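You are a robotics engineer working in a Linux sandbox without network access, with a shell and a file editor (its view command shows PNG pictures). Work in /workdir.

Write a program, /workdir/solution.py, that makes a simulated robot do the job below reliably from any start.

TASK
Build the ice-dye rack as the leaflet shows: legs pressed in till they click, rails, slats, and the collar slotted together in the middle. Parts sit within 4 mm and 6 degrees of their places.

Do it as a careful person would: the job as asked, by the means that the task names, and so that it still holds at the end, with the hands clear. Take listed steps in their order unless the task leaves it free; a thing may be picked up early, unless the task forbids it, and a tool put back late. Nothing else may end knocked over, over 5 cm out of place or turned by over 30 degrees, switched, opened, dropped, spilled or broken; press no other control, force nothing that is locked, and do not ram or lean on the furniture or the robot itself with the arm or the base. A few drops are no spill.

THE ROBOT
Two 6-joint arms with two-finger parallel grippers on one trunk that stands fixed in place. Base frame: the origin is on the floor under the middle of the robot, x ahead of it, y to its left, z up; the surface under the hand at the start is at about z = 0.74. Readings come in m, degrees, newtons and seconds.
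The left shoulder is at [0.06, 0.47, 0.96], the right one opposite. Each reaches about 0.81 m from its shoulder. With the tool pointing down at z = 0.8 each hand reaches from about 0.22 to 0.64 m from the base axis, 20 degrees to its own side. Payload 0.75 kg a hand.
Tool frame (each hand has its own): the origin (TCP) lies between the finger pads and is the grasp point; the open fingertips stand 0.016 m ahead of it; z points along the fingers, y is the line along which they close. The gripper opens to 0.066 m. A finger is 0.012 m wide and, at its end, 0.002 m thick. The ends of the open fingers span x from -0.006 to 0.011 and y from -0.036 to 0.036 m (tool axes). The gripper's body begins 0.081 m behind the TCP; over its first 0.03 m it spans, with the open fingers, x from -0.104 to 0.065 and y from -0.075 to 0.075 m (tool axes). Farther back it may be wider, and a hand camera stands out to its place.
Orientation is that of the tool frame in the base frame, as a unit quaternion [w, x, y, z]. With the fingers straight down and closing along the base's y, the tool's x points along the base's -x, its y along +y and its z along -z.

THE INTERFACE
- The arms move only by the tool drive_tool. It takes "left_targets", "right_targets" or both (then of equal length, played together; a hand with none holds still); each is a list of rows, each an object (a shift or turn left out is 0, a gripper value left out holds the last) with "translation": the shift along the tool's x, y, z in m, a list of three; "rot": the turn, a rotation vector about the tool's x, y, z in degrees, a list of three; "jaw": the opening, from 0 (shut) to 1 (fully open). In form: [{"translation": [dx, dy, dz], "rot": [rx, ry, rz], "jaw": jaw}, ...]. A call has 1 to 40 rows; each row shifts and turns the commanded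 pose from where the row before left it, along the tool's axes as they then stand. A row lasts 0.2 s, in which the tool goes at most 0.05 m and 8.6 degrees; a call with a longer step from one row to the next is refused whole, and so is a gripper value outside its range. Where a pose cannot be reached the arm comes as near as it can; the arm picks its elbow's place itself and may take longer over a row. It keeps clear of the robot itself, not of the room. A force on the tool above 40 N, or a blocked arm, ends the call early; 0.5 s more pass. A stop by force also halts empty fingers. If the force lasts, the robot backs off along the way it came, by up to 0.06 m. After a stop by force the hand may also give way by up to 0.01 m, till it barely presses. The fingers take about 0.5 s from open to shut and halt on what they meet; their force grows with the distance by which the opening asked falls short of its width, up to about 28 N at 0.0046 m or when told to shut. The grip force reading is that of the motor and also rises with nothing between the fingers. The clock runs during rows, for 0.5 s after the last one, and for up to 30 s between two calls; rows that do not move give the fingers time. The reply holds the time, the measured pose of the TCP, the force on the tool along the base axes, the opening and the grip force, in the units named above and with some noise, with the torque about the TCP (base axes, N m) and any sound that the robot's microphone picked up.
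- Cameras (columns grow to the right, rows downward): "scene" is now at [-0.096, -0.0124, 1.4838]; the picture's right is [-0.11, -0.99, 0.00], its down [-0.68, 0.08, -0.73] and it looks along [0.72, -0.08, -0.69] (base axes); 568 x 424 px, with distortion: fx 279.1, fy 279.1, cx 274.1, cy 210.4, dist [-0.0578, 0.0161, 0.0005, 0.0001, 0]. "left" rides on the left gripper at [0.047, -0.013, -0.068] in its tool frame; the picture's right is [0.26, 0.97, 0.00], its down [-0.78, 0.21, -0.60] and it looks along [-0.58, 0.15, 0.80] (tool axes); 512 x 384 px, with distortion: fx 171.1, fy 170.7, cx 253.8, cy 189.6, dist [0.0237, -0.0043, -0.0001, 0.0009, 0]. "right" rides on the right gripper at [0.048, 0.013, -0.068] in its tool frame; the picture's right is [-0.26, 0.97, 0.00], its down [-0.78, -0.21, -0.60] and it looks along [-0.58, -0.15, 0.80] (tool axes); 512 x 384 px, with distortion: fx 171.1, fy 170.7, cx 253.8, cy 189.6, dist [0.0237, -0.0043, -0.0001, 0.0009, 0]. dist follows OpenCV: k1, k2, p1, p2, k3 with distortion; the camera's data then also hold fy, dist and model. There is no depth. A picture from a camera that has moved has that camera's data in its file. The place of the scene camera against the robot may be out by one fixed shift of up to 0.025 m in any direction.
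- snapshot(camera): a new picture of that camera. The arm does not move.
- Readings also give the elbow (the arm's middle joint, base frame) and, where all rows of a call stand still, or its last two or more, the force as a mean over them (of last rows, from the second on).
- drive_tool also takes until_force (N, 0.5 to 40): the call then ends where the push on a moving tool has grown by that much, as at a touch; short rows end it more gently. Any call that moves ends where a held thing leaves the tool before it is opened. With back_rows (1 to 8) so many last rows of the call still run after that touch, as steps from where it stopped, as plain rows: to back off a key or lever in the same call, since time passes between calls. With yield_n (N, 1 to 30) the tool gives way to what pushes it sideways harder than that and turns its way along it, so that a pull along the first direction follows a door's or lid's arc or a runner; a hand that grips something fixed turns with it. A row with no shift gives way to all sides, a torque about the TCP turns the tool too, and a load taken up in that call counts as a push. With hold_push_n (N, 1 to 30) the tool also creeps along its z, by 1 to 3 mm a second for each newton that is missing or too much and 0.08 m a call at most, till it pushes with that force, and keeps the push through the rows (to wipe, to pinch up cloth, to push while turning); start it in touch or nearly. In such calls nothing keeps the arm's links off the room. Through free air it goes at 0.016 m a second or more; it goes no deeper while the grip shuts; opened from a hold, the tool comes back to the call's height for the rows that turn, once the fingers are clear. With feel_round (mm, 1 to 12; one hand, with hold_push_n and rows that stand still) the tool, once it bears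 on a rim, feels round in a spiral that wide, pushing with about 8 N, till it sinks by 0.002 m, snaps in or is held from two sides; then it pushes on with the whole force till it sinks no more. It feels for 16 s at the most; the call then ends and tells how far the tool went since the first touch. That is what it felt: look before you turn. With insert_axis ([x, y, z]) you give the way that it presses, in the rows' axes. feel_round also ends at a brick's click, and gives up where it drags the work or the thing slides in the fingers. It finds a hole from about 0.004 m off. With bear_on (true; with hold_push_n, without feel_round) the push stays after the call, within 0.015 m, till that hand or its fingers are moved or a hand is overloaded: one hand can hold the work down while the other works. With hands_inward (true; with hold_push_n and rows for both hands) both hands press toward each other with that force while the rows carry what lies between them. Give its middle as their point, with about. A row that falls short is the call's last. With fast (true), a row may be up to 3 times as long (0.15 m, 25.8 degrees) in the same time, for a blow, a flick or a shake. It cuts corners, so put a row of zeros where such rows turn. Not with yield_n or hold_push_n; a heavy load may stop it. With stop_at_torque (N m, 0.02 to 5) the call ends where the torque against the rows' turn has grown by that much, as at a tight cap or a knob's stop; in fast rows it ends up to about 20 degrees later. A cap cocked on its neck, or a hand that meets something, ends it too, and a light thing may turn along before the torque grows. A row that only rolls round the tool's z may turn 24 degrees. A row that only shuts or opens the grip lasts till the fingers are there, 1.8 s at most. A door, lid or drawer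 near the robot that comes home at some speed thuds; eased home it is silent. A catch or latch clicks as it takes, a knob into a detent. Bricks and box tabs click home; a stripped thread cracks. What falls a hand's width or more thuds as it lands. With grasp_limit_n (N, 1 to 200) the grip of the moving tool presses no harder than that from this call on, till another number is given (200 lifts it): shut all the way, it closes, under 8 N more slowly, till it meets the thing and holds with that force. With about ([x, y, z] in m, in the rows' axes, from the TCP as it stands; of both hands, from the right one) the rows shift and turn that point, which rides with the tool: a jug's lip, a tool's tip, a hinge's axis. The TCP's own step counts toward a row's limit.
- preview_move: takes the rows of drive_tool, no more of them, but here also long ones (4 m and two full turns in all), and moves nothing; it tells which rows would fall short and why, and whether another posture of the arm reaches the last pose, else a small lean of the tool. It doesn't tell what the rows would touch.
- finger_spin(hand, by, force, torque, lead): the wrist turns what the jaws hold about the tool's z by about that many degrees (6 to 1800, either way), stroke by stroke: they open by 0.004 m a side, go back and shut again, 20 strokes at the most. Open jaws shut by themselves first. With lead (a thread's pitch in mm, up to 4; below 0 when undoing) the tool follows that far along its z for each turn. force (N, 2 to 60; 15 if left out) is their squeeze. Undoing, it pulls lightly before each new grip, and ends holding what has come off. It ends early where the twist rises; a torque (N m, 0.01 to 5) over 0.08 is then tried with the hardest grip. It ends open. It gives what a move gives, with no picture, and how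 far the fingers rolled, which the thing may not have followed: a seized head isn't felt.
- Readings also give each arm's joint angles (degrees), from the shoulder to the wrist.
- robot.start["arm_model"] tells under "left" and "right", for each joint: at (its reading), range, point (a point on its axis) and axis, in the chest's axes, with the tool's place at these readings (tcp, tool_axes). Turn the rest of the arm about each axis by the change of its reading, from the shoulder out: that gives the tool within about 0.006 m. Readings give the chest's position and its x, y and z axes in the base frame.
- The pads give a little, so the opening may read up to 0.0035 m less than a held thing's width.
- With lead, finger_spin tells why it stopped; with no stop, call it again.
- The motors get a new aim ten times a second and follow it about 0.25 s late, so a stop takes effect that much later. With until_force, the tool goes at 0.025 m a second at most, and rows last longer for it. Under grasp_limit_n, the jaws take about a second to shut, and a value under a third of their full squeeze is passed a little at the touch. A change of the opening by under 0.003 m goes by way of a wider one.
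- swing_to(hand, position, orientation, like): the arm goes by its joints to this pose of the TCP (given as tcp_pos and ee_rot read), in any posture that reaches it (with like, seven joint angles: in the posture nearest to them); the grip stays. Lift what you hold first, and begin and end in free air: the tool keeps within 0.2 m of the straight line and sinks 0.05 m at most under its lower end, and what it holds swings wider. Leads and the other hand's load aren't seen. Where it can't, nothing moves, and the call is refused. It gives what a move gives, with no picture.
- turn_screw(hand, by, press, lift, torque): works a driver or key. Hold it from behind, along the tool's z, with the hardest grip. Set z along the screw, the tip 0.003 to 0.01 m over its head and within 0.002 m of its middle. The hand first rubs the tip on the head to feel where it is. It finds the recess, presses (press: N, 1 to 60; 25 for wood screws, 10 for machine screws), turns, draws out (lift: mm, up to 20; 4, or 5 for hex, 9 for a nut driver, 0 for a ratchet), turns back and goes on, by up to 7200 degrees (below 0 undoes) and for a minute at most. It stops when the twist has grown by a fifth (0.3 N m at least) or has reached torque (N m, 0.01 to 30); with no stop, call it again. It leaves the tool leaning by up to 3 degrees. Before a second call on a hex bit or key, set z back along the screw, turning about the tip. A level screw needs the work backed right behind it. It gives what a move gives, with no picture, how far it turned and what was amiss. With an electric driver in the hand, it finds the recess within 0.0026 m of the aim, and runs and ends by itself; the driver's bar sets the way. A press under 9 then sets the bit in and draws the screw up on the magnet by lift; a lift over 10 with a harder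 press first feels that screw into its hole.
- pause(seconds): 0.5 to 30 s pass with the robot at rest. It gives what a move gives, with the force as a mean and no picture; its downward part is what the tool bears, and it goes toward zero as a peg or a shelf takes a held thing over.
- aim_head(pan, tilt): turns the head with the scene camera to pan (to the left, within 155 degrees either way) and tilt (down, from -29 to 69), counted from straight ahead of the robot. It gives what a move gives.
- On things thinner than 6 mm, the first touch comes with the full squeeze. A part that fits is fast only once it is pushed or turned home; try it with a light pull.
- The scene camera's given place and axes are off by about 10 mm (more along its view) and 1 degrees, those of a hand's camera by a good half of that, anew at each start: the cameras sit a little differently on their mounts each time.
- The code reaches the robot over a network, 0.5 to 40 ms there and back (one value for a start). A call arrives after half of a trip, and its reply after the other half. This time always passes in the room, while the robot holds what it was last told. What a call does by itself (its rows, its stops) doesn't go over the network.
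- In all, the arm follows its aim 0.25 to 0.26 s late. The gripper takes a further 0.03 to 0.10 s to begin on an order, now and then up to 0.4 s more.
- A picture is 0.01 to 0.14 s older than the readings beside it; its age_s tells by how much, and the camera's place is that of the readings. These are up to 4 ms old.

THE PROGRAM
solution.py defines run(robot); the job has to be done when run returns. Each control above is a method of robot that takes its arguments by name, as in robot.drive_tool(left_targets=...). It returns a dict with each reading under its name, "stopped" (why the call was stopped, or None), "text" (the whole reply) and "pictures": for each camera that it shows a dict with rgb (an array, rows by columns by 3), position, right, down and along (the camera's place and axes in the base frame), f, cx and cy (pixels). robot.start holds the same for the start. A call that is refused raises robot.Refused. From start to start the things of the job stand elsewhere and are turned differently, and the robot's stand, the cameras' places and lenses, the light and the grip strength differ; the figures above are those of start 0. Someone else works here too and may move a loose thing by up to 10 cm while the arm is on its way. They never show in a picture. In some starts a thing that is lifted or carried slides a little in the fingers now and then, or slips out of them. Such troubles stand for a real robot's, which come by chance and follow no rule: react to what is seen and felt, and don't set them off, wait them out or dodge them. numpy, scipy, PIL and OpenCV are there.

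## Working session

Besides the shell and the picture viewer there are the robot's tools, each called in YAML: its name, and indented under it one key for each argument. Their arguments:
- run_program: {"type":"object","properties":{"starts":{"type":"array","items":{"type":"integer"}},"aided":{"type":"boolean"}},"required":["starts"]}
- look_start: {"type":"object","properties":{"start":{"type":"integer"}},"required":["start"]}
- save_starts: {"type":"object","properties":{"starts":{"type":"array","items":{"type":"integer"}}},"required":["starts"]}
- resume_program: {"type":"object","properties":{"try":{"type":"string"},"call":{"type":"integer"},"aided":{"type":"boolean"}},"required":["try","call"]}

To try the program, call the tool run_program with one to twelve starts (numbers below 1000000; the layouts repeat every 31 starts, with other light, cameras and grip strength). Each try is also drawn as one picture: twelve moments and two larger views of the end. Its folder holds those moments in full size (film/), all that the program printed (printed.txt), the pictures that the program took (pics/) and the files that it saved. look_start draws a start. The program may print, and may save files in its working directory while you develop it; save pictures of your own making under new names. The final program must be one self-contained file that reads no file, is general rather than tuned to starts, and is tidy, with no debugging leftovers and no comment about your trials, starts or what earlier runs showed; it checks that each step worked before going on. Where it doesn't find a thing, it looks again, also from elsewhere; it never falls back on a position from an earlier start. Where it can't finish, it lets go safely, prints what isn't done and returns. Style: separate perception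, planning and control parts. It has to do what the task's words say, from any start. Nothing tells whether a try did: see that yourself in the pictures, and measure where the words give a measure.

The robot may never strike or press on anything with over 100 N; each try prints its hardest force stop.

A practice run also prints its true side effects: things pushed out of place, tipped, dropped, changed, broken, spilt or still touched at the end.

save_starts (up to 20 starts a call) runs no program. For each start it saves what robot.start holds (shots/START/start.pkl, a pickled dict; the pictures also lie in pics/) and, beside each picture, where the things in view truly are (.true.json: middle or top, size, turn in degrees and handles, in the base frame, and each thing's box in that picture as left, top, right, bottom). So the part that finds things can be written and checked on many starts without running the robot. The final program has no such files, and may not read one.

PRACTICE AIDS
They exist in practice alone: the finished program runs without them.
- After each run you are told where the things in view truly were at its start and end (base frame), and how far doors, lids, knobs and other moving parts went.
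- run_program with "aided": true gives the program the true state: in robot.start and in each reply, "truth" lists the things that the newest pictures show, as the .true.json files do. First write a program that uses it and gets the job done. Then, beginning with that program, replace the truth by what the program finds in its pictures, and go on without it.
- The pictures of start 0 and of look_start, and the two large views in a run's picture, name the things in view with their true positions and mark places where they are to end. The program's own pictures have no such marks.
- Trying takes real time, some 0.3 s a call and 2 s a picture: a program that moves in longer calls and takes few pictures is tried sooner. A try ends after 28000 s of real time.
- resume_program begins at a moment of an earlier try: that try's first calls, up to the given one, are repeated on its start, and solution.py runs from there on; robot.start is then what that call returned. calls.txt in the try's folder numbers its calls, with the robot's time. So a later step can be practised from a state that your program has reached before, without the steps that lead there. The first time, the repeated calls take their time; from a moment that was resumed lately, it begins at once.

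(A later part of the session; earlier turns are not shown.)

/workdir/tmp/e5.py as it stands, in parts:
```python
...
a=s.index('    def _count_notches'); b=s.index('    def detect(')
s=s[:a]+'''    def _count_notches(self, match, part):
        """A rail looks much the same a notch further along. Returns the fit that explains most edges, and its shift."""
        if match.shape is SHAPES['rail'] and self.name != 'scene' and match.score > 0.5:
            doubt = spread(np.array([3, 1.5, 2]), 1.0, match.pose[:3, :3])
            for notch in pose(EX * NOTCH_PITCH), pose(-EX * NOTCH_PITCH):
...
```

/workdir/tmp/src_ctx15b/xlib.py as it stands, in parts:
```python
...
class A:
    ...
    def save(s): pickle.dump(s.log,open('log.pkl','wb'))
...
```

```bash
cd /workdir && ls runs/043_start1091/pics/*.png | sed 's/.*\///' | sort -n | tail -14; python3 - <<'E'
import glob,os
from PIL import Image
fs=sorted(glob.glob('/workdir/runs/043_start1091/pics/*.png'),key=lambda p:int(os.path.basename(p).split('_')[0]))[-12:]
W=Image.new('RGB',(400*4,300*3))
for i,f in enumerate(fs): W.paste(Image.open(f).convert('RGB').resize((400,300)),(400*(i%4),300*(i//4)))
W.save('/workdir/tmp/a.png')
E
./mk.sh src/z_debug.py
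```

```text
477_right.png
492_right.png
494_right.png
497_right.png
500_right.png
502_right.png
504_right.png
521_right.png
524_right.png
526_right.png
528_right.png
530_right.png
532_right.png
534_right.png
```

View /workdir/tmp/a.png

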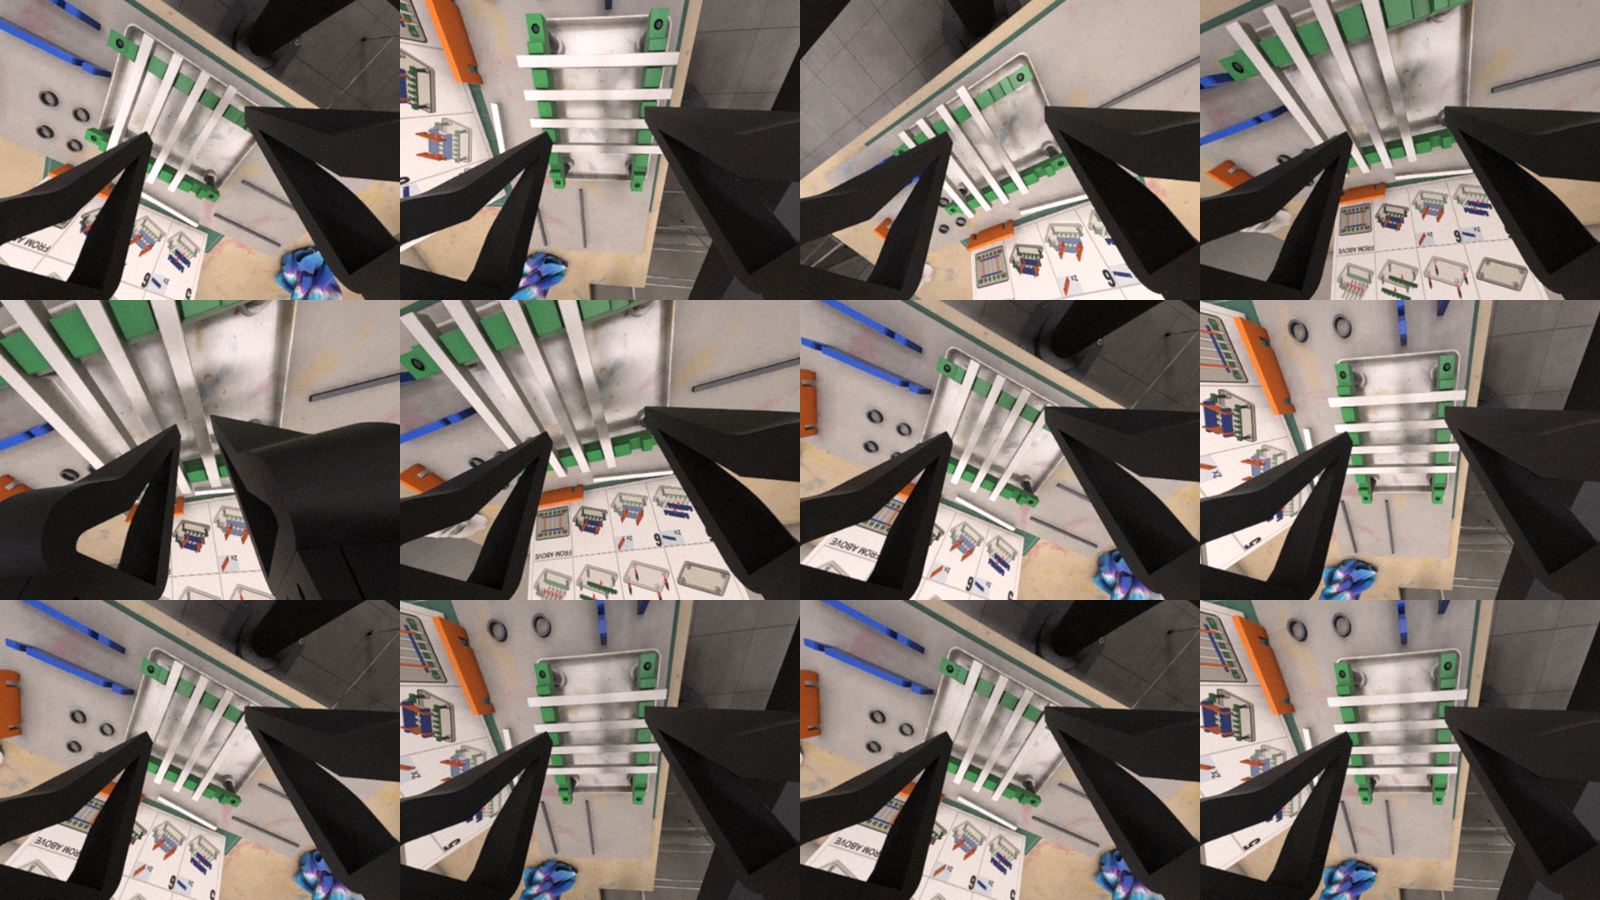

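run_program:
  starts: [1091]
  aided: true

```text
start 1091: the program ran to its end; ended at 627 s after 518 calls; force stops 0; side effects: none; picture: runs/044_start1091/film.png
truly, at the start (base frame, m): drip pan middle [0.528, -0.135, 0.761], turned -90.0 degrees; notched rail middle [0.367, 0.14, 0.76], turned -90.0 degrees; notched rail middle [0.422, 0.14, 0.76], turned -90.0 degrees; rack slat middle [0.557, 0.235, 0.761], turned -90.0 degrees; rack slat middle [0.628, 0.182, 0.76], turned -92.0 degrees; rack slat middle [0.557, 0.145, 0.761], turned -90.0 degrees; rack slat middle [0.557, 0.1, 0.761], turned -90.0 degrees; rack slat middle [0.657, -0.071, 0.755], turned 173.0 degrees; long collar wall middle [0.378, -0.41, 0.769], turned -90.0 degrees; short collar wall middle [0.668, -0.261, 0.769], turned 91.0 degrees; long collar wall middle [0.44, -0.378, 0.769], turned 93.0 degrees; short collar wall middle [0.568, -0.5, 0.769], turned -180.0 degrees; rack leg middle [0.309, -0.287, 0.772], turned 69.0 degrees; rack leg middle [0.311, -0.172, 0.772], turned 47.0 degrees; rack leg middle [0.671, -0.473, 0.781], turned -42.0 degrees; rack leg middle [0.47, -0.503, 0.781], turned 28.0 degrees
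truly, at the end (base frame, m): drip pan middle [0.453, -0.136, 0.761], turned -91.0 degrees; notched rail middle [0.52, -0.136, 0.821], turned -91.0 degrees; notched rail middle [0.385, -0.134, 0.821], turned -91.0 degrees; rack slat middle [0.451, -0.1, 0.83], turned 89.0 degrees; rack slat middle [0.452, -0.207, 0.83], turned 89.0 degrees; rack slat middle [0.452, -0.136, 0.83], turned 89.0 degrees; rack slat middle [0.453, -0.172, 0.83], turned 89.0 degrees; rack slat middle [0.657, -0.071, 0.755], turned 172.0 degrees; long collar wall middle [0.378, -0.41, 0.769], turned -90.0 degrees; short collar wall middle [0.668, -0.261, 0.769], turned 91.0 degrees; long collar wall middle [0.44, -0.378, 0.769], turned 93.0 degrees; short collar wall middle [0.568, -0.5, 0.769], turned 180.0 degrees; rack leg middle [0.383, -0.24, 0.791], turned 59.0 degrees; rack leg middle [0.522, -0.032, 0.791], turned 115.0 degrees; rack leg middle [0.519, -0.242, 0.791], turned -13.0 degrees; rack leg middle [0.386, -0.03, 0.791], turned 43.0 degrees
A slat does not seem to sit well; doing it over.
Not done: 1 x slat, 2 x long wall, 2 x short wall
```

```bash
cd /workdir && cp tmp/final_041.py solution.py; grep -n -E "> (move|rethink|search|review)|pan_place" runs/044_start1091/debug.txt | cut -c1-200 | tail -40; tail -32 runs/044_start1091/debug.txt | cut -c1-250; cat tmp/off.py; sed -n 150,299p src/b_shapes.py | grep -n -i -E "leaflet|fittings|airer" 
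```

```text
105: 137.9   38  > move plan c0.0 le18 r[site [ 2.  0. 11.] lean 0 open 40 c0.0] -> r[site [ 2.  0. 11.] lean 0 open 40 c0.0] seat(leg -105 68)
140: 164.5   39  > move plan c0.1 le20 r[site [ 0.7  0.  13. ] lean -15 open 40 c0.0] -> r[site [ 0.7  0.  13. ] lean -15 open 40 c0.0] seat(leg -105 -68)
176: 192.8   39  > review 3
179: 198.0   40  > move plan c0.5 ra2 r[site [-42.3   0.   10.9] lean -30 open 40 c0.1] -> r[site [-42.3   0.   10.9] lean -30 open 40 c0.0] seat(rail 0 -68)
213: 228.0   42  > move plan c0.7 ra3 l[site [-42.3   0.   10.9] lean -30 open 40 c0.1] -> l[site [-42.3   0.   10.9] lean -30 open 40 c0.1] seat(rail 0 68)
219: 237.7   43  > search
222: 240.9   46  > review 3
225: 251.8   46  > move plan c1.7 ra3 r[site [-60.3   0.   10.9] lean -30 open 40 c0.0] -> r[site [-60.3   0.   10.9] lean -30 open 40 c0.0] seat(rail 0 68)
260: 280.9   48  > review 4
263: 287.2   49  > move plan c3.1 sl13 l[site [-46.3   0.   14.9] lean -30 open 34 c0.0] HANDOVER -> r[site [29.7  0.  12.9] lean 30 open 34 c0.2] seat(slat -72 0)
313: 347.1   51  > move plan c3.3 sl11 l[site [49.7  0.  12.9] lean 30 open 34 c0.1] HANDOVER -> r[site [-26.3   0.   14.9] lean -30 open 23 c0.3] seat(slat -36 0)
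396: 456.3   55  > move plan cinf None None -> None None
398: 456.3   55  > move plan c3.4 sl12 l[site [-46.3   0.   14.9] lean -30 open 34 c0.1] HANDOVER -> r[site [29.7  0.  12.9] lean 30 open 23 c0.4] seat(slat 0 0)
453: 524.7   58  > move plan cinf None None -> None None
455: 524.7   58  > move plan c3.9 sl10 l[site [45.6  0.  13. ] lean 15 open 34 c0.1] HANDOVER -> r[site [-31.6   0.   14.4] lean -45 open 23 c0.8] seat(slat 36 0)
511: 596.9   61  > move plan cinf None None -> None None
513: 596.9   62  > move plan cinf None None -> None None
515: 596.9   62  > move plan cinf None None -> None None
517: 596.9   62  > rethink
519: 596.9   62   > search
522: 596.9   62  > review 4
525: 604.5   63  < pan_place (seat(slat 72 0) seat(long wall 0 -46) seat(long wall 0 46) seat(short wall -66 0) seat(short wall 66 0)) = [ 452.8 -132.6  760.5]
526: 604.5   63  > move plan cinf None None -> None None
528: 604.5   64  > move plan cinf None None -> None None
530: 604.5   65  > move plan cinf None None -> None None
532: 604.5   65  > rethink
534: 604.5   65   > search
537: 604.5   65  > review 4
540: 612.7   65  < pan_place (seat(slat 72 0) seat(long wall 0 -46) seat(long wall 0 46) seat(short wall -66 0) seat(short wall 66 0)) = [ 452.8 -132.6  760.5]
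541: 612.7   66  > move plan cinf None None -> None None
543: 612.7   67  > move plan cinf None None -> None None
545: 612.7   67  > move plan cinf None None -> None None
547: 612.7   67  > rethink
549: 612.7   67   > search
552: 612.7   67  > review 4
556: 621.7   68  < pan_place (seat(slat 72 0) seat(long wall 0 -46) seat(long wall 0 46) seat(short wall -66 0) seat(short wall 66 0)) = [ 452.8 -132.6  760.5]
557: 621.7   69  > move plan cinf None None -> None None
559: 621.7   70  > move plan cinf None None -> None None
561: 621.7   70  > move plan cinf None None -> None None
563: 621.7   70  > rethink
 612.7   67  < move = False
 612.7   67  > move plan cinf None None -> None None
 612.7   67  < move = False
 612.7   67  > rethink
 612.7   67   > inspect sl14
 612.7   67   > search
 612.7   67   < search = True
 612.7   67  < rethink = True
 612.7   67  > review 4
 618.0   67   ANCHOR right adrift moved [ 0.   0.1 -0.3]
 618.0   68   look 104 right bo0:0.94/0.4 d[-0.1  0.1 -0.3] [-0.  -0.1 -0. ] pa1:0.82/0.4 d[-0.2  0.2 -0.2] [-0.  -0.1 -0. ] ra2:0.86/0.6 ra3:0.75/0.5 lo4:0.96/0.6 lo5:0.85/1.0 sl10:0.86/0.8 sl11:0.99/1.0 sl12:0.98/1.0 sl13:0.90/0.6 sl14:0.96/1.0 le1
 621.7   68   look 105 right bo0:0.88/0.3 d[ 0.  -0.1  0.2] [-0.  0. -0.] pa1:0.74/0.5 d[-0.1 -0.2  0.2] [-0.  0. -0.] ra2:0.78/0.7 ra3:0.65/0.7 lo4:0.68/0.1 lo5:0.84/0.3 sh7:0.95/1.0 sl10:0.86/0.9 sl11:0.98/0.8 sl12:0.85/0.8 sl13:0.99/1.0 sl14:0.91/
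 621.7   68  < pan_place (seat(slat 72 0) seat(long wall 0 -46) seat(long wall 0 46) seat(short wall -66 0) seat(short wall 66 0)) = [ 452.8 -132.6  760.5]
 621.7   69  > move plan cinf None None -> None None
 621.7   69  < move = False
 621.7   70  > move plan cinf None None -> None None
 621.7   70  < move = False
 621.7   70  > move plan cinf None None -> None None
 621.7   70  < move = False
 621.7   70  > rethink
 621.7   70  < rethink = False
 621.7   70  > finish
 627.2   70  END ra2 seat(rail 0 -68) [ 0.   0.6 -0.2]
 627.2   70  END ra3 seat(rail 0 68) [ 0.2 -0.6 -0. ]
 627.2   70  END sl10 seat(slat 36 0) [-0.3  1.5 -0.1]
 627.2   70  END sl11 seat(slat -36 0) [-0.1 -0.6 -0.4]
 627.2   70  END sl12 seat(slat 0 0) [-0.1  0.4 -0.5]
 627.2   70  END sl13 seat(slat -72 0) [ 0.6 -0.1 -0.1]
 627.2   70  END le17 seat(leg 105 68) [0.1 0.  0.1]
 627.2   70  END le18 seat(leg -105 68) [-0.   0.  -0.1]
 627.2   70  END le19 seat(leg 105 -68) [ 0.  -0.2  0. ]
 627.2   70  END le20 seat(leg -105 -68) [ 0.2 -0.3 -0. ]
import os; os.environ['OMP_NUM_THREADS']=os.environ['OPENBLAS_NUM_THREADS']='1'
import resource; resource.setrlimit(resource.RLIMIT_DATA,(1400<<20,1400<<20))
import sys,pickle,json,time,glob
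for f in sorted(glob.glob('/workdir/src/[a-w]_*.py')): exec(compile(open(f).read(),f,'exec'))
np.set_printoptions(precision=2,suppress=True,linewidth=200)
KIND={'drip pan':'pan','notched rail':'rail','rack slat':'slat','rack leg':'leg','long collar wall':'long wall','short collar wall':'short wall'}
def draw(pic,items,flip=True,scale=2,box=None,gamma=1.0):
    im=cv2.resize((255*(pic.rgb/255)**gamma).astype(np.uint8)[:,:,::-1],None,fx=scale,fy=scale,interpolation=cv2.INTER_CUBIC).copy()
    for uv,col in items:
        for u in uv: cv2.circle(im,(int(round((u[0]+0.5)*scale*16-8)),int(round((u[1]+0.5)*scale*16-8))),10,col,-1,cv2.LINE_AA,4)
    if box: im=im[box[1]*scale:box[3]*scale,box[0]*scale:box[2]*scale]
    return im[::-1,::-1].copy() if flip else im
def grid(ims,cols,out='/workdir/tmp/a.png'):
    ims=list(ims); h=max(i.shape[0] for i in ims); w=max(i.shape[1] for i in ims)
    ims=[np.pad(i,((0,h-i.shape[0]),(0,w-i.shape[1]),(0,0))) for i in ims]
    while len(ims)%cols: ims.append(ims[0]*0)
    cv2.imwrite(out,np.vstack([np.hstack(ims[i:i+cols]) for i in range(0,len(ims),cols)]))
def overlay(v,scale=2,box=None,gamma=1.0):
    it=[]
    for p in v.belief.parts:
        if p.local is None: continue
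        e=Edges(v.picture,p.shape,v.inward@v.belief.pose(p),v.in_front(p.shape,v.belief.pose(p),v._blockers(p)),v.cover,spacing=3)
        m=v.matches.get(p); it.append((e.uv,(0,0,255) if p.lost else (0,255,0) if m and m.good else (0,255,255) if m else (255,255,0)))
    return draw(v.picture,it,flip=v.name!='scene',scale=scale,box=box,gamma=gamma)
def compare(b,truth):
    """errors of the belief against truth (mm), and the truth things that are missed"""
    out=[];missed=[];used=set()
    pairs=np.array([b.pose(p)[:3,3]-t['centre'] for t in truth if t['name'] in KIND for p in b.parts if p.kind==KIND[t['name']] and not p.lost] or [np.zeros(3)])
    votes=(np.linalg.norm(pairs[:,None,:2]-pairs[None,:,:2],axis=2)<0.012)*(np.linalg.norm(pairs[:,:2],axis=1)<0.07)[:,None]
    off=pairs[votes[votes.sum(1).argmax()]].mean(0) if votes.any() else np.zeros(3)
    for t in truth:
        if t['name'] not in KIND: continue
        c=[(norm(b.pose(p)[:2,3]-off[:2]-t['centre'][:2]),i,p) for i,p in enumerate(b.parts) if p.kind==KIND[t['name']] and not p.lost and i not in used]
        if not c or min(c)[0]>0.035: missed.append((KIND[t['name']],t['centre'][:2],t['tilt'])); continue
        _,i,p=min(c); used.add(i); T=b.pose(p); tilt=math.degrees(math.acos(np.clip(T[2,2],-1,1)))
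        out.append((p,(T[:3,3]-t['centre']-off)*1000,0 if p.kind=='slat' else tilt-t['tilt']))
    false=[(p.kind,b.pose(p)[:3,3].round(3).tolist()) for i,p in enumerate(b.parts) if i and not p.lost and i not in used]
    compare.off=off
    return out,missed,false
86:def make_fittings():
96:def make_leaflet():
97:    """The leaflet and its stand, in the board's frame."""
146:FITTINGS, LEAFLET = make_fittings(), make_leaflet()
147:AIRER_POST = np.array([-0.19, 0.70, 0.48])  # from the board, at the height of the left forearm
```

```bash
cd /workdir && sed -n 225,299p src/b_shapes.py; cat tmp/lk.py; cat src/c_kin.py; cat src/i_skills.py
```

```text
    """The work board; z = 0 is its top."""
    shape = Shape('grey', (340, 820, 18), grain=8.0)
    for out, reach, run, span in rectangle_sides(170, 410):
        a, b = out * reach - run * span, out * reach + run * span
        shape.line(a, b, EZ, out, -out * 50, -EZ * 9, weight=0.2)
        shape.line(a - EZ * 9, b - EZ * 9, -EZ, out, -out * 50, EZ * 9, weight=0.2)
    shape.box((-170, -410, -9), (170, 410, 0))
    return shape.finish()


def make_fittings():
    """The leg rings and the slat rests, in the board's frame."""
    shape = Shape('grey', (340, 820, 12), grain=8.0)
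    for x, y in itertools.product((30, 105), (-185, -245)):
        shape.box((x - 12, y - 12, 0), (x + 12, y + 12, 6))
    for x in (2, 117):
        shape.box((x - 3, 165, 0), (x + 3, 385, 6))
    return shape.finish()


def make_leaflet():
    """The leaflet and its stand, in the board's frame."""
    shape = Shape('white', (140, 426, 280), grain=12.0)
    shape.slab([(192, -9), (330, -9), (330, 270), (317, 270)], 426)
    return shape.finish()


FINGER = np.array([[(-0.4, 0, 16), (9.8, 0, 16), (9.5, 2.1, 16), (0, 2.1, 16)],
                   [(-17.2, 4.6, -30), (18.1, 4.9, -30), (18.6, 22.1, -30), (-17, 22.1, -30)]])


@functools.lru_cache(maxsize=None)
def make_fingers(gap):
    """The two fingers in the tool's frame at an opening in mm, as the hand's own camera sees them."""
    shape = Shape('dark', (40, 60, 100))
    for side in (1, -1):
        def placed(points):
            return (np.array(points, float) + EY * gap / 2) * (1, side, 1)

        tip, root = placed(FINGER)
        normals = [unit(cross(root[i] - tip[i], root[(i + 1) % 4] - tip[i])) for i in range(4)]
        normals = [n * np.sign(n @ (root[i] - root.mean(0))) for i, n in enumerate(normals)]
        for i in range(4):
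            shape.line(tip[i], root[i], normals[i - 1], normals[i], EZ * 0, EZ * 0, weight=1.0 * (i < 3))
            shape.line(tip[i], tip[(i + 1) % 4], EZ, normals[i], EZ * 0, EZ * 0)
        shape.solid(np.vstack([tip, root]))
        shape.solid(np.vstack([root, placed([(x, y, z) for x, z in ((-23, -51), (-23, -75), (13, -62)) for y in (6, 40)])]))
        shape.solid(placed([(23 + 8 * math.cos(a), y, 8 * math.sin(a) - 51.5)
                            for a in np.arange(10) * math.pi / 5 for y in (7.8, 23.6)]))
    return shape.finish()


@functools.lru_cache(maxsize=None)
def make_gripper(gap):
    """The whole hand in the tool's frame at an opening in mm, for keeping it clear of things."""
    shape = Shape('dark', (170, 150, 250), grain=6.0)
    for side in (1, -1):
        knuckle = [(x, y, z) for x in (-25, 27) for y in (5, 31) for z in (-40, -82)]
        shape.solid((np.vstack([FINGER.reshape(-1, 3), (-6, 0, 16), (-6, 2, 16)]) + EY * gap / 2) * (1, side, 1))
        shape.solid((np.vstack([FINGER[1], knuckle]) + EY * gap / 2) * (1, side, 1))
    shape.box((-36, -75, -135), (36, 75, -81))
    shape.slab([(-30, -81), (-65, -81), (-106, -105), (-106, -150), (-30, -150)], 84)
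    shape.box((30, -28, -110), (66, 28, -62))
    shape.box((-38, -42, -240), (38, 42, -135))
    return shape.finish()


NOTCH_PITCH = 36 * MM
SHAPES = {'board': make_board(), 'pan': make_pan(), 'leg': make_leg(), 'rail': make_rail(), 'slat': make_slat(),
          'long wall': make_wall('blue', 180, 66, 1), 'short wall': make_wall('orange', 136, 46, -1)}
FITTINGS, LEAFLET = make_fittings(), make_leaflet()
AIRER_POST = np.array([-0.19, 0.70, 0.48])  # from the board, at the height of the left forearm
COUNTS = {'board': 1, 'pan': 1, 'rail': 2, 'long wall': 2, 'short wall': 2, 'slat': 5, 'leg': 4}
SPARES = {'leg': 2, 'slat': 2, 'long wall': 1, 'short wall': 1}
TABLE, BOARD_TOP, PAN_FLOOR = 0.740, 0.749, -0.009
# usage: lk.py RUNDIR N [N...]  replays looks and draws overlays.  env: S scale, BOX=x0,y0,x1,y1, PRE=1 (before update), G gamma, RAW=1
exec(open('/workdir/tmp/off.py').read())
def load(run,n):
    start=pickle.load(open(f'/workdir/runs/{run}/looks/start.pkl','rb'))
    st,camera,data,idx,search,truth=pickle.load(open(f'/workdir/runs/{run}/looks/{n:03d}.pkl','rb'))
    b=Belief(start); e,P,parts,q,gap,seen=st
    b.errors,b.P,b.q,b.gap,b.seen_at=e,P,q,gap,seen
    for p,d in zip(b.parts,parts):
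        d=dict(d); d['parent']=b.parts[d['parent']] if isinstance(d['parent'],int) else d['parent']
        if d['seat']:
            s=Seat.__new__(Seat); vars(s).update(d['seat']); d['seat']=s
        vars(p).update(d)
    b._cache={}
    data=dict(data,rgb=cv2.imdecode(data['rgb'],1))
    return b,camera,data,[b.parts[i] for i in idx],search,truth
def nm(x): return '%s%d'%(x.kind[:2],(x.rows.start-66)//6)
def replay(run,n):
    b,camera,data,parts,search,truth=load(run,n)
    v=View(b,camera,data)
    if not os.environ.get('PRE'):
        if camera in HANDS: v.align()
        v.track(parts)
        for k in search: v.detect(k,n>8)
    return b,v,truth
if __name__=='__main__' and sys.argv[0].endswith('lk.py'):
    ims=[]; box=os.environ.get('BOX'); box=box and [int(x) for x in box.split(',')]
    for n in map(int,sys.argv[2:]):
        b,v,truth=replay(sys.argv[1],n)
        print(n,v.name,' '.join('%s:%.2f/%.1f%s'%(nm(p),m.score,m.seen,'' if m.good else '!') for p,m in v.matches.items()))
        S=int(os.environ.get('S',2)); G=float(os.environ.get('G',1))
        if os.environ.get('RAW'): ims.append(draw(v.picture,[],flip=v.name!='scene',scale=S,box=box,gamma=G))
        ims.append(overlay(v,S,box,G))
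    grid(ims,int(os.environ.get('C',2)))


# ======================================================================================
# Arm kinematics
# ======================================================================================
HANDS = ('left', 'right')
OTHER = {'left': 'right', 'right': 'left'}
TOOL_DOWN = np.diag([-1.0, 1.0, -1.0])


class Arm:
    """One arm: waist, shoulder, elbow, forearm roll, wrist pitch, wrist roll.

    The true tool pose differs from the one read by an error vector: joint offsets, sag of the three
    pitch joints per N m, link lengths, a nudge of the base, a local remainder, and the camera's mount.
    """
    UPPER_LEAN = 11.23 * DEG
    PITCHES = [1, 2, 4]
    HAND_BALLS = np.array([(2, 32, -17, 47), (2, -32, -17, 47), (0, 48, -85, 54), (0, -48, -85, 54),
                           (-63, 0, -109, 63), (35, 0, -78, 48), (0, 0, -178, 60)]) * MM
    OFFSETS, SAG, LINKS, BASE, SLACK, MOUNT = (slice(a, b) for a, b in ((0, 6), (6, 9), (9, 12), (12, 18), (18, 24), (24, 30)))
    DOUBT = np.r_[np.full(6, 2.0 * DEG), np.array([0.1, 0.3, 0.4]) * DEG, np.full(3, 1.5 * MM),
                  np.full(3, 4.5 * MM), np.full(3, 0.3 * DEG), np.full(3, 0.45 * MM), np.full(3, 0.12 * DEG),
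                  np.array([4.5, 4.5, 6.0]) * MM, np.full(3, 0.4 * DEG)]

    def __init__(self, start, hand):
        model = start['arm_model'][hand]
        points = np.array(model['point'])
        self.shoulder = np.array(start['chest position']) + points[1] @ np.array(start['chest axes'])
        self.links = np.linalg.norm(np.diff([points[1], points[3], points[5], model['tcp']], axis=0), axis=1)
        self.limits = np.array(model['range'])[[0, 1, 3, 4, 5, 6]] * DEG
        self.mount = inv(read_pose(start, hand)) @ camera_pose(start['pictures'][hand])

    def chain(self, q, longer=0.0):
        """The tool pose, and each joint's axis and a point on it."""
        upper, fore, hand = self.links + longer
        R1 = rot(EZ * q[0])
        side = R1[:, 1]
        elbow = self.shoulder + upper * (rot(side * (q[1] + self.UPPER_LEAN)) @ EZ)
        R3 = rot(side * (q[1] + q[2])) @ R1
        wrist = elbow + fore * R3[:, 2]
        R4 = R3 @ rot(EZ * q[3])
        R5 = R4 @ rot(EY * q[4])
        tool = pose(wrist + hand * R5[:, 2], R5 @ rot(EZ * q[5]))
        axes = np.array([EZ, side, side, R3[:, 2], R4[:, 1], R5[:, 2]])
        return tool, axes, np.array([self.shoulder, self.shoulder, elbow, wrist, wrist, wrist])

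    def forward(self, q):
        return self.chain(q)[0]

    def body_gap(self, q):
        """The gap between the hand and the robot's platform or the arm's own foot, for a stack of joint readings."""
        def outside(across, up):
            return np.hypot(across.clip(0), up.clip(0)) + np.maximum(across, up).clip(None, 0)

        flat = q.reshape(-1, 6)
        upper = Rotation.from_euler('ZY', flat[:, :2] + (0, self.UPPER_LEAN)).as_matrix()
        fore = Rotation.from_euler('ZY', np.c_[flat[:, 0], flat[:, 1] + flat[:, 2]]).as_matrix()
        tool = fore @ Rotation.from_euler('ZYZ', flat[:, 3:]).as_matrix()
        wrist = self.links[0] * upper[..., 2] + self.links[1] * fore[..., 2]
        x, y, z = (wrist[..., None] + tool @ (self.HAND_BALLS[:, :3] + EZ * self.links[2]).T).transpose(1, 0, 2)
        gaps = np.minimum(outside(x - 0.096, z + 0.142), outside(np.hypot(x, y) - 0.09, z + 0.082)) - self.HAND_BALLS[:, 3]
        return gaps.min(1).reshape(q.shape[:-1])

    def inverse(self, T, longer=0.0, straightest=1.0):
        """Joint angles with the elbow up and the wrist bent one way, for a pose or a stack of poses."""
        upper, fore, hand = self.links + longer
        w = T[..., :3, 3] - hand * T[..., :3, 2] - self.shoulder
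        waist = np.arctan2(w[..., 1], w[..., 0])
        bend = np.arccos((((w * w).sum(-1) - upper ** 2 - fore ** 2) / (2 * upper * fore)).clip(-1, straightest))
        lean = (np.arctan2(np.hypot(w[..., 0], w[..., 1]), w[..., 2])
                - np.arctan2(fore * np.sin(bend), upper + fore * np.cos(bend)))
        c, s, cp, sp = np.cos(waist), np.sin(waist), np.cos(lean + bend), np.sin(lean + bend)
        rows = np.stack([np.stack(row, -1) for row in ((c * cp, s * cp, -sp), (-s, c, 0 * c), (c * sp, s * sp, cp))], -2)
        M = rows @ T[..., :3, :3]
        return np.stack([waist, lean - self.UPPER_LEAN, bend + self.UPPER_LEAN, np.arctan2(M[..., 1, 2], M[..., 0, 2]),
                         np.arccos(M[..., 2, 2].clip(-1, 1)), np.arctan2(M[..., 2, 1], -M[..., 2, 0])], -1)

    def raised(self, q, angle):
        """The arm swung up at the shoulder; once the upper arm stands upright, at the elbow."""
        share = np.clip(q[1] + self.UPPER_LEAN - 4 * DEG, 0, angle)
        return q - np.array([0, share, angle - share, 0, 0, 0])

    def load(self, q):
        """Roughly the torques that the arm's weight puts on the three pitch joints."""
        tool, axes, points = self.chain(q)
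        masses = ((0.8, (points[1] + points[2]) / 2, 1), (0.7, (points[2] + points[3]) / 2, 2),
                  (0.9, points[3] + 0.09 * tool[:3, 2], 4))
        return np.array([sum(-9.8 * mass * cross(axes[j], centre - points[j])[2] for mass, centre, last in masses if last >= j)
                         for j in self.PITCHES])

    def true_pose(self, q, error):
        """Where the tool is when the joints read q, and how that depends on the error vector."""
        load = self.load(q)
        angles = q + error[self.OFFSETS]
        angles[self.PITCHES] += error[self.SAG] * load
        tool, axes, points = self.chain(angles, error[self.LINKS])
        J = np.zeros((6, len(error)))
        J[:, self.OFFSETS] = np.vstack([cross(axes, tool[:3, 3] - points).T, axes.T])
        J[:, self.SAG] = J[:, self.PITCHES] * load
        J[:3, self.LINKS] = np.array([unit(points[2] - points[1]), axes[3], axes[5]]).T
        J[:, self.BASE] = lever(tool[:3, 3] - self.shoulder)
        J[:, self.SLACK] = np.eye(6)
        return nudged(self._base(error) @ tool, error[self.SLACK]), J

    def reading_for(self, T, error):
        """The joint readings at which the tool is truly at T."""
        q = self.rough_reading(nudged(T, -error[self.SLACK]), error)
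        q[self.PITCHES] -= error[self.SAG] * self.load(q)
        return q

    def rough_reading(self, T, error):
        """As reading_for, for a stack of poses, leaving out the smallest terms. The elbow stays a little bent."""
        straightest = math.cos(10 * DEG + error[self.OFFSETS][2])
        return self.inverse(inv(self._base(error)) @ T, error[self.LINKS], straightest) - error[self.OFFSETS]

    def _base(self, error):
        return nudged(pose(self.shoulder), error[self.BASE]) @ pose(-self.shoulder)


def read_pose(reading, hand):
    w, x, y, z = reading[hand + '_ee_rot']
    return pose(reading[hand + '_tcp_pos'], Rotation.from_quat([x, y, z, w]).as_matrix())


def camera_pose(data):
    return pose(data['position'], Rotation.from_matrix(np.array([data['right'], data['down'], data['along']]).T).as_matrix())


# ======================================================================================
# Control, part 2: taking, handing over, lowering and letting go
# ======================================================================================
def tool_pose(hand, x, y, z, inward=0, pitch=0):
    """A pose on the hand's own side, with the fingers turned inward and pitched forward from straight down."""
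    side = 1 if hand == 'left' else -1
    return pose((x, side * y, z), rot(EZ * -side * inward * DEG) @ rot(EY * -pitch * DEG) @ TOOL_DOWN)


def differs(A, B, shift, turn):
    """Whether two poses differ by more than so many mm or degrees."""
    change = difference(A, B)
    return norm(change[:3]) > shift * MM or norm(change[3:]) > turn * DEG


class Approach:
    """A hand's way to a goal. tool(level) is its pose level short of the goal; points() ride with the tool.

    The soft joints are most exact in small steps that all go one way, so it never steps back.
    An upward force of more than TOUCH newtons is more than their friction accounts for.
    """
    TOUCH = 5.0

    def __init__(self, motion, hand, tool, points):
        self.motion, self.hand, self.tool, self.points = motion, hand, tool, points
        self.level, self.up = 0.0, unit((tool(1) - tool(0.5))[:3, 3])

    def _offsets(self):
        return apply(self.motion.belief.pose(self.hand), self.points()) - apply(self.tool(self.level), self.points())

    def height(self):
        return self.level + float((self._offsets() @ self.up).mean())

    def beside(self):
        return float(np.linalg.norm(cross(self._offsets(), self.up), axis=1).max())

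    def jump(self, level, opening=None):
        self.level = level
        self.motion.line(self.hand, self.tool(level), opening, rest=1)

    def creep(self, low, step=3 * MM, slack=np.inf):
        """Steps on to the level low, and till the hand is within slack of it. Returns False at a touch."""
        stalls = 0
        while stalls < 5 and (self.level > low or self.height() > low + slack):
            height = self.height()
            self.level = min(self.level, max(low, min(self.level, height) - step, height - step - 4 * MM))
            self.motion.steer(self.hand, self.tool(self.level))
            if self.motion.upthrust(self.hand) * self.up[2] > self.TOUCH:
                return False
            stalls = stalls + 1 if self.height() > height - 0.5 * MM else 0
        return True

    def settle(self, tolerance, tries=3):
        """Steers on the spot till the hand is in line."""
        for _ in range(tries):
            if self.beside() > tolerance:
                self.level = min(self.level, self.height())
                self.motion.steer(self.hand, self.tool(self.level))
        return self.beside() <= tolerance


class Skills:
    PARKED = (0.40, 0.398, 1.0, 12)
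    PUSHES = {'leg': (4, 7, 10, 13, 16, 19), 'rail': (3,), 'slat': (), 'long wall': (), 'short wall': (2, 4)}

    def __init__(self, belief, eyes, planner, motion):
        self.belief, self.eyes, self.planner, self.motion = belief, eyes, planner, motion
        self.grasp = None

    # ---- moving --------------------------------------------------------------------
    def travel(self, hand, T, opening=None, rest=1):
        self.motion.anchor(hand)
        self.motion.forget_trim(hand)
        self.motion.follow({hand: self.planner.route(hand, self.motion.joints(hand, T))}, opening, rest)
        self.motion.anchor(hand)

    def park(self, *hands):
        for hand in sorted(hands, key=lambda hand: -self.belief.pose(hand)[2, 3]):
            T = tool_pose(hand, *self.PARKED)
            if differs(self.belief.pose(hand), T, 40, 25):
                self.travel(hand, T, rest=0)

    def draw_in(self):
        """A left arm that is turned outward may have the airer between it and the table."""
        if self.belief.q['left'][0] > 5 * DEG:
            self.park('right')
            self.eyes.sweep('scene', ['board'])
            for q in [] if self.belief.board.lost else self.planner.way_in():
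                self.motion.follow({'left': [q]})

    def visit(self, hand, T):
        """Takes an open hand to a place to look from."""
        self.park(OTHER[hand])
        self.travel(hand, T, FULL_OPENING, rest=2)

    def lift(self, hand, height, pace=0.015):
        self.motion.forget_trim(hand)
        self.motion.line(hand, shifted(self.belief.pose(hand), EZ * height), pace=pace)

    def recover(self):
        """After a stop: sees what is still held, frees the other fingers, and lifts low hands clear."""
        belief = self.belief
        self.motion.rest(HANDS[0], 3)
        part = belief.held()
        holder = part.parent if part and self.still_held(part) else None
        for hand in sorted(HANDS, key=lambda hand: hand == holder):
            if hand != holder:
                self.motion.grip(hand, belief.gap[hand] / MM + 12)
            if belief.pose(hand)[2, 3] < 0.93:
                self.lift(hand, 0.06)

    # ---- taking --------------------------------------------------------------------
    def take(self, part, way):
        """Closes a hand on the part, looking twice on the way. Fails if the part isn't as the plan had it."""
        belief, motion, hand = self.belief, self.motion, way.hand
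        planned = belief.pose(part)

        def tool(gap):
            return way.backed_off(belief.pose(part), gap)

        def as_planned():
            self.eyes.look(hand, part)
            return not part.lost and not differs(belief.pose(part), planned, 12, 10)

        wide = next((o for o in (FULL_OPENING, 48) if o > way.opening and self.planner.room(tool(0.06), o, part) > 8 * MM), way.opening)
        self.travel(hand, tool(0.07), wide)
        if not as_planned():
            return False
        approach = Approach(motion, hand, tool, lambda: [EZ * 0.012])
        approach.jump(0.026, way.opening)
        if as_planned():
            if approach.creep(0.014, 6 * MM):
                approach.settle((way.opening - way.grasp.width) * MM / 5)
                approach.creep(0, 5 * MM, slack=2.5 * MM)
            if -4.5 * MM < approach.height() < SHORTFALL[part.kind] and approach.beside() < 4.5 * MM:
                excess = motion.grip(hand, 0) - way.grasp.width
                if -5 < excess < 2:
                    return True
                motion.grip(hand, way.opening)
                if excess < 0 and part.parent not in HANDS:
                    belief.mislay(part)
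            belief.loosen(part, belief.wander(part))
            self.planner.mishaps[part, way.grasp] += 0.7
        motion.forget_trim(hand)
        motion.line(hand, way.backed_off(planned, 0.07))
        return False

    def hold(self, part, way):
        """The closed fingers centre and square the part; along them it stays as it was."""
        belief, grasp = self.belief, way.grasp
        change = difference(inv(belief.pose(way.hand)) @ way.backed_off(belief.pose(part), 0), np.eye(4))
        local = nudged(np.eye(4), change * (1, 0, 1, 0, 1, 0)) @ inv(way.symmetry @ grasp.T)
        arm, unsure = lever(local[:3, 3]), 1 if grasp.start is grasp.T else 2.5
        doubt = spread(np.array([1.0, 0.2, unsure]), np.array([0.5, 0.22 * SWIVEL[part.kind] * unsure, 0.3]))
        belief.put(part, local, arm @ doubt @ arm.T, way.hand)
        part.seat = None
        self.grasp = Grasp(inv(local), way.symmetry[:3, :3] @ grasp.approach, grasp.width, slacks=grasp.slacks)

    def holding(self, part):
        """The held part as a source for the planner."""
        self.grasp.T = self.grasp.start = inv(part.local)
        return [Held(part.parent, self.grasp)]

    def still_held(self, part):
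        """Whether the fingers still stand on the part; if not, it counts as lost below the hand."""
        if part.parent in HANDS and self.belief.gap[part.parent] / MM < self.grasp.width - 5:
            print(f'A {part.kind} has slipped out of the fingers; looking for it.')
            self.belief.mislay(part)
        return part.parent in HANDS

    def pick_up(self, part, way):
        self.park(OTHER[way.hand])
        if not self.take(part, way):
            return False
        self.hold(part, way)
        self.lift(way.hand, 0.06, pace=0.012)
        return self.still_held(part)

    def hand_over(self, part, plan):
        belief, motion, giver, grasp = self.belief, self.motion, part.parent, self.grasp
        self.travel(giver, plan.meeting @ inv(part.local))
        motion.steer(giver, plan.meeting @ inv(part.local), rest=2)
        belief.loosen(part, 0.1 * belief.wander(part))
        self.eyes.look(giver, part)
        if self.still_held(part) and self.take(part, plan.taker):
            away = -belief.pose(part)[:3, :3] @ grasp.approach
            self.hold(part, plan.taker)
            motion.grip(giver, grasp.width + grasp.slacks[0][0])
            motion.forget_trim(giver)
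            motion.line(giver, shifted(belief.pose(giver), away * 0.06))
            self.park(giver)
        else:
            self.planner.mishaps[part, plan.taker.grasp] += 0.3
            self.park(plan.taker.hand)

    def drag_pan(self, plan):
        """Pinches the pan's rim and slides the pan over the board."""
        belief, motion, pan, hand = self.belief, self.motion, self.belief.pan, plan.pick.hand
        self.park(OTHER[hand])
        if not self.take(pan, plan.pick):
            return
        start, way = belief.pose(hand), (plan.seat.T - belief.pose(pan))[:3, 3] * (1, 1, 0)
        with contextlib.suppress(Stopped):
            motion.line(hand, shifted(start, way + EZ * MM), pace=0.006, rest=1)
        motion.relax(hand)
        belief.shift(pan, shifted(belief.pose(pan), (belief.pose(hand) - start)[:3, 3] * (1, 1, 0)))
        belief.loosen(pan, belief.wander(pan))
        motion.grip(hand, plan.pick.opening)
        self.lift(hand, 0.09)

    # ---- placing -------------------------------------------------------------------
    def way_down(self, part, way, seat, offset=np.zeros(6)):
        """The held part's way into a seat. Once it is guided, it takes what guides it along to the right place."""
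        def tool(height):
            T = blend(self.belief.pose(seat.base) @ seat.T, self.planner.goal(seat), ramp(height, 4 * MM, 11 * MM))
            return nudged(T @ way.symmetry, offset + np.r_[EZ * height, 0, 0, 0]) @ inv(part.local)

        return Approach(self.motion, way.hand, tool, lambda: apply(part.local, part.shape.corners))

    def lower(self, part, way, seat, offset):
        """Lines the part up over its seat and lets it down. If it doesn't get home, it is lifted clear again."""
        belief, motion, hand = self.belief, self.motion, way.hand
        approach = self.way_down(part, way, seat, offset)
        hover = approach.tool(seat.entry + HOVER)
        self.travel(hand, hover)
        belief.loosen(part, 0.1 * belief.wander(part))
        self.eyes.look(hand, belief.pan, part)
        if not self.still_held(part) or belief.pan.lost or differs(approach.tool(seat.entry + HOVER), hover, 25, 8):
            return False
        approach.jump(seat.entry + 0.021)
        if not seat.base:
            approach.creep(0, 6 * MM, slack=2 * MM)
            return self.still_held(part)
        self.eyes.look(hand, belief.pan)
        with contextlib.suppress(Stopped):
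            if (self.fit if seat.entry else self.stand)(part, seat, approach):
                return self.still_held(part)
        motion.relax(hand)
        self.lift(hand, seat.entry + 0.015 - approach.height(), pace=0.008)
        return False

    def stand(self, part, seat, approach):
        """Brings a part that nothing guides down onto its place; a few times over, if it comes out beside it."""
        for tolerance in np.array([0.9, 1.1, 1.3, 2.0]) * MM:
            if approach.creep(4 * MM):
                approach.settle(tolerance, 2)
                approach.creep(MM, slack=2 * MM)
            if approach.beside() < tolerance or approach.height() > 5 * MM:
                break
            if tolerance < 2 * MM:
                approach.jump(0.016)
        return approach.height() < 5 * MM and approach.beside() < 2.5 * MM

    def fit(self, part, seat, approach):
        """Lets a part down into what guides it, and home. Returns whether it got there."""
        self.motion.sounds.clear()
        if approach.creep(seat.entry + 3 * MM):
            if not approach.settle(1.3 * MM) and not approach.settle(3 * MM, 1):
                return False
            free = approach.creep(3 * MM)
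            if part.kind == 'leg' and approach.height() < seat.guided:
                approach.jump(-2 * MM)
            elif free:
                approach.settle(1.5 * MM, 2)
                approach.creep(-1.5 * MM, slack=2.7 * MM)
        return self.press(part, seat, approach)

    def press(self, part, seat, approach):
        """Pushes a part harder and harder, as far as its kind allows, till it is home: a leg, till it clicks."""
        def home(slack):
            return 'snap' in self.motion.sounds if part.kind == 'leg' else approach.height() < slack

        for force in self.PUSHES[part.kind]:
            if home(3 * MM) or (force > 7 and approach.height() > seat.guided):
                break
            self.motion.bear(part.parent, force, self.belief.pose(part)[:3, 3])
        return home(3.5 * MM if part.kind == 'rail' else seat.guided)

    def ease_in(self, part, way, seat):
        """Takes a part that sits nearly right and slides it into place. Returns how it is held, or None."""
        self.park(OTHER[way.hand])
        if self.take(part, way):
            symmetry = inv(seat.T) @ seat.nearest(inv(self.belief.pose(seat.base)) @ self.belief.pose(part))
            self.hold(part, way)
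            way = Way(way.hand, self.grasp, symmetry, 0.0, way.opening)
            approach = self.way_down(part, way, seat)
            approach.level = approach.height()
            with contextlib.suppress(Stopped):
                approach.creep(MM)
                approach.settle(0.9 * MM, 6)
                self.press(part, seat, approach)
            return way

    def release(self, part, way, seat):
        """Lets go, draws the hand up, and looks whether the part has settled where it should."""
        belief, motion, hand = self.belief, self.motion, way.hand
        motion.relax(hand)
        belief.attach(part, seat.base)
        belief.loosen(part, 0.1 * belief.wander(part))
        belief.loosen(belief.pan, 0.02 * belief.wander(belief.pan))
        if seat.base:
            part.seat = seat
            belief.pin(part, seat.base, seat.nearest(part.local), seat.grip())
        motion.grip(hand, way.opening)
        self.lift(hand, 0.06)
        motion.follow({hand: []}, FULL_OPENING, rest=2)
        return self.eyes.look(hand, belief.pan, part)

    def let_go(self, part):
        """The last resort for a part with no place to go: it is lowered where the hand parks, and let go of."""
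        hand = part.parent
        self.park(hand)
        bodies = (part.shape, part.local), (make_gripper(66), np.eye(4))
        with contextlib.suppress(Stopped):
            for _ in range(20):
                gap = min(self.planner.gap_to_things(shape, self.belief.pose(hand) @ T, [], 0.06) for shape, T in bodies)
                if gap < 0.012:
                    break
                self.lift(hand, 0.008 - gap)
        self.motion.grip(hand, FULL_OPENING)
        self.belief.mislay(part)
        self.lift(hand, 0.08)
```

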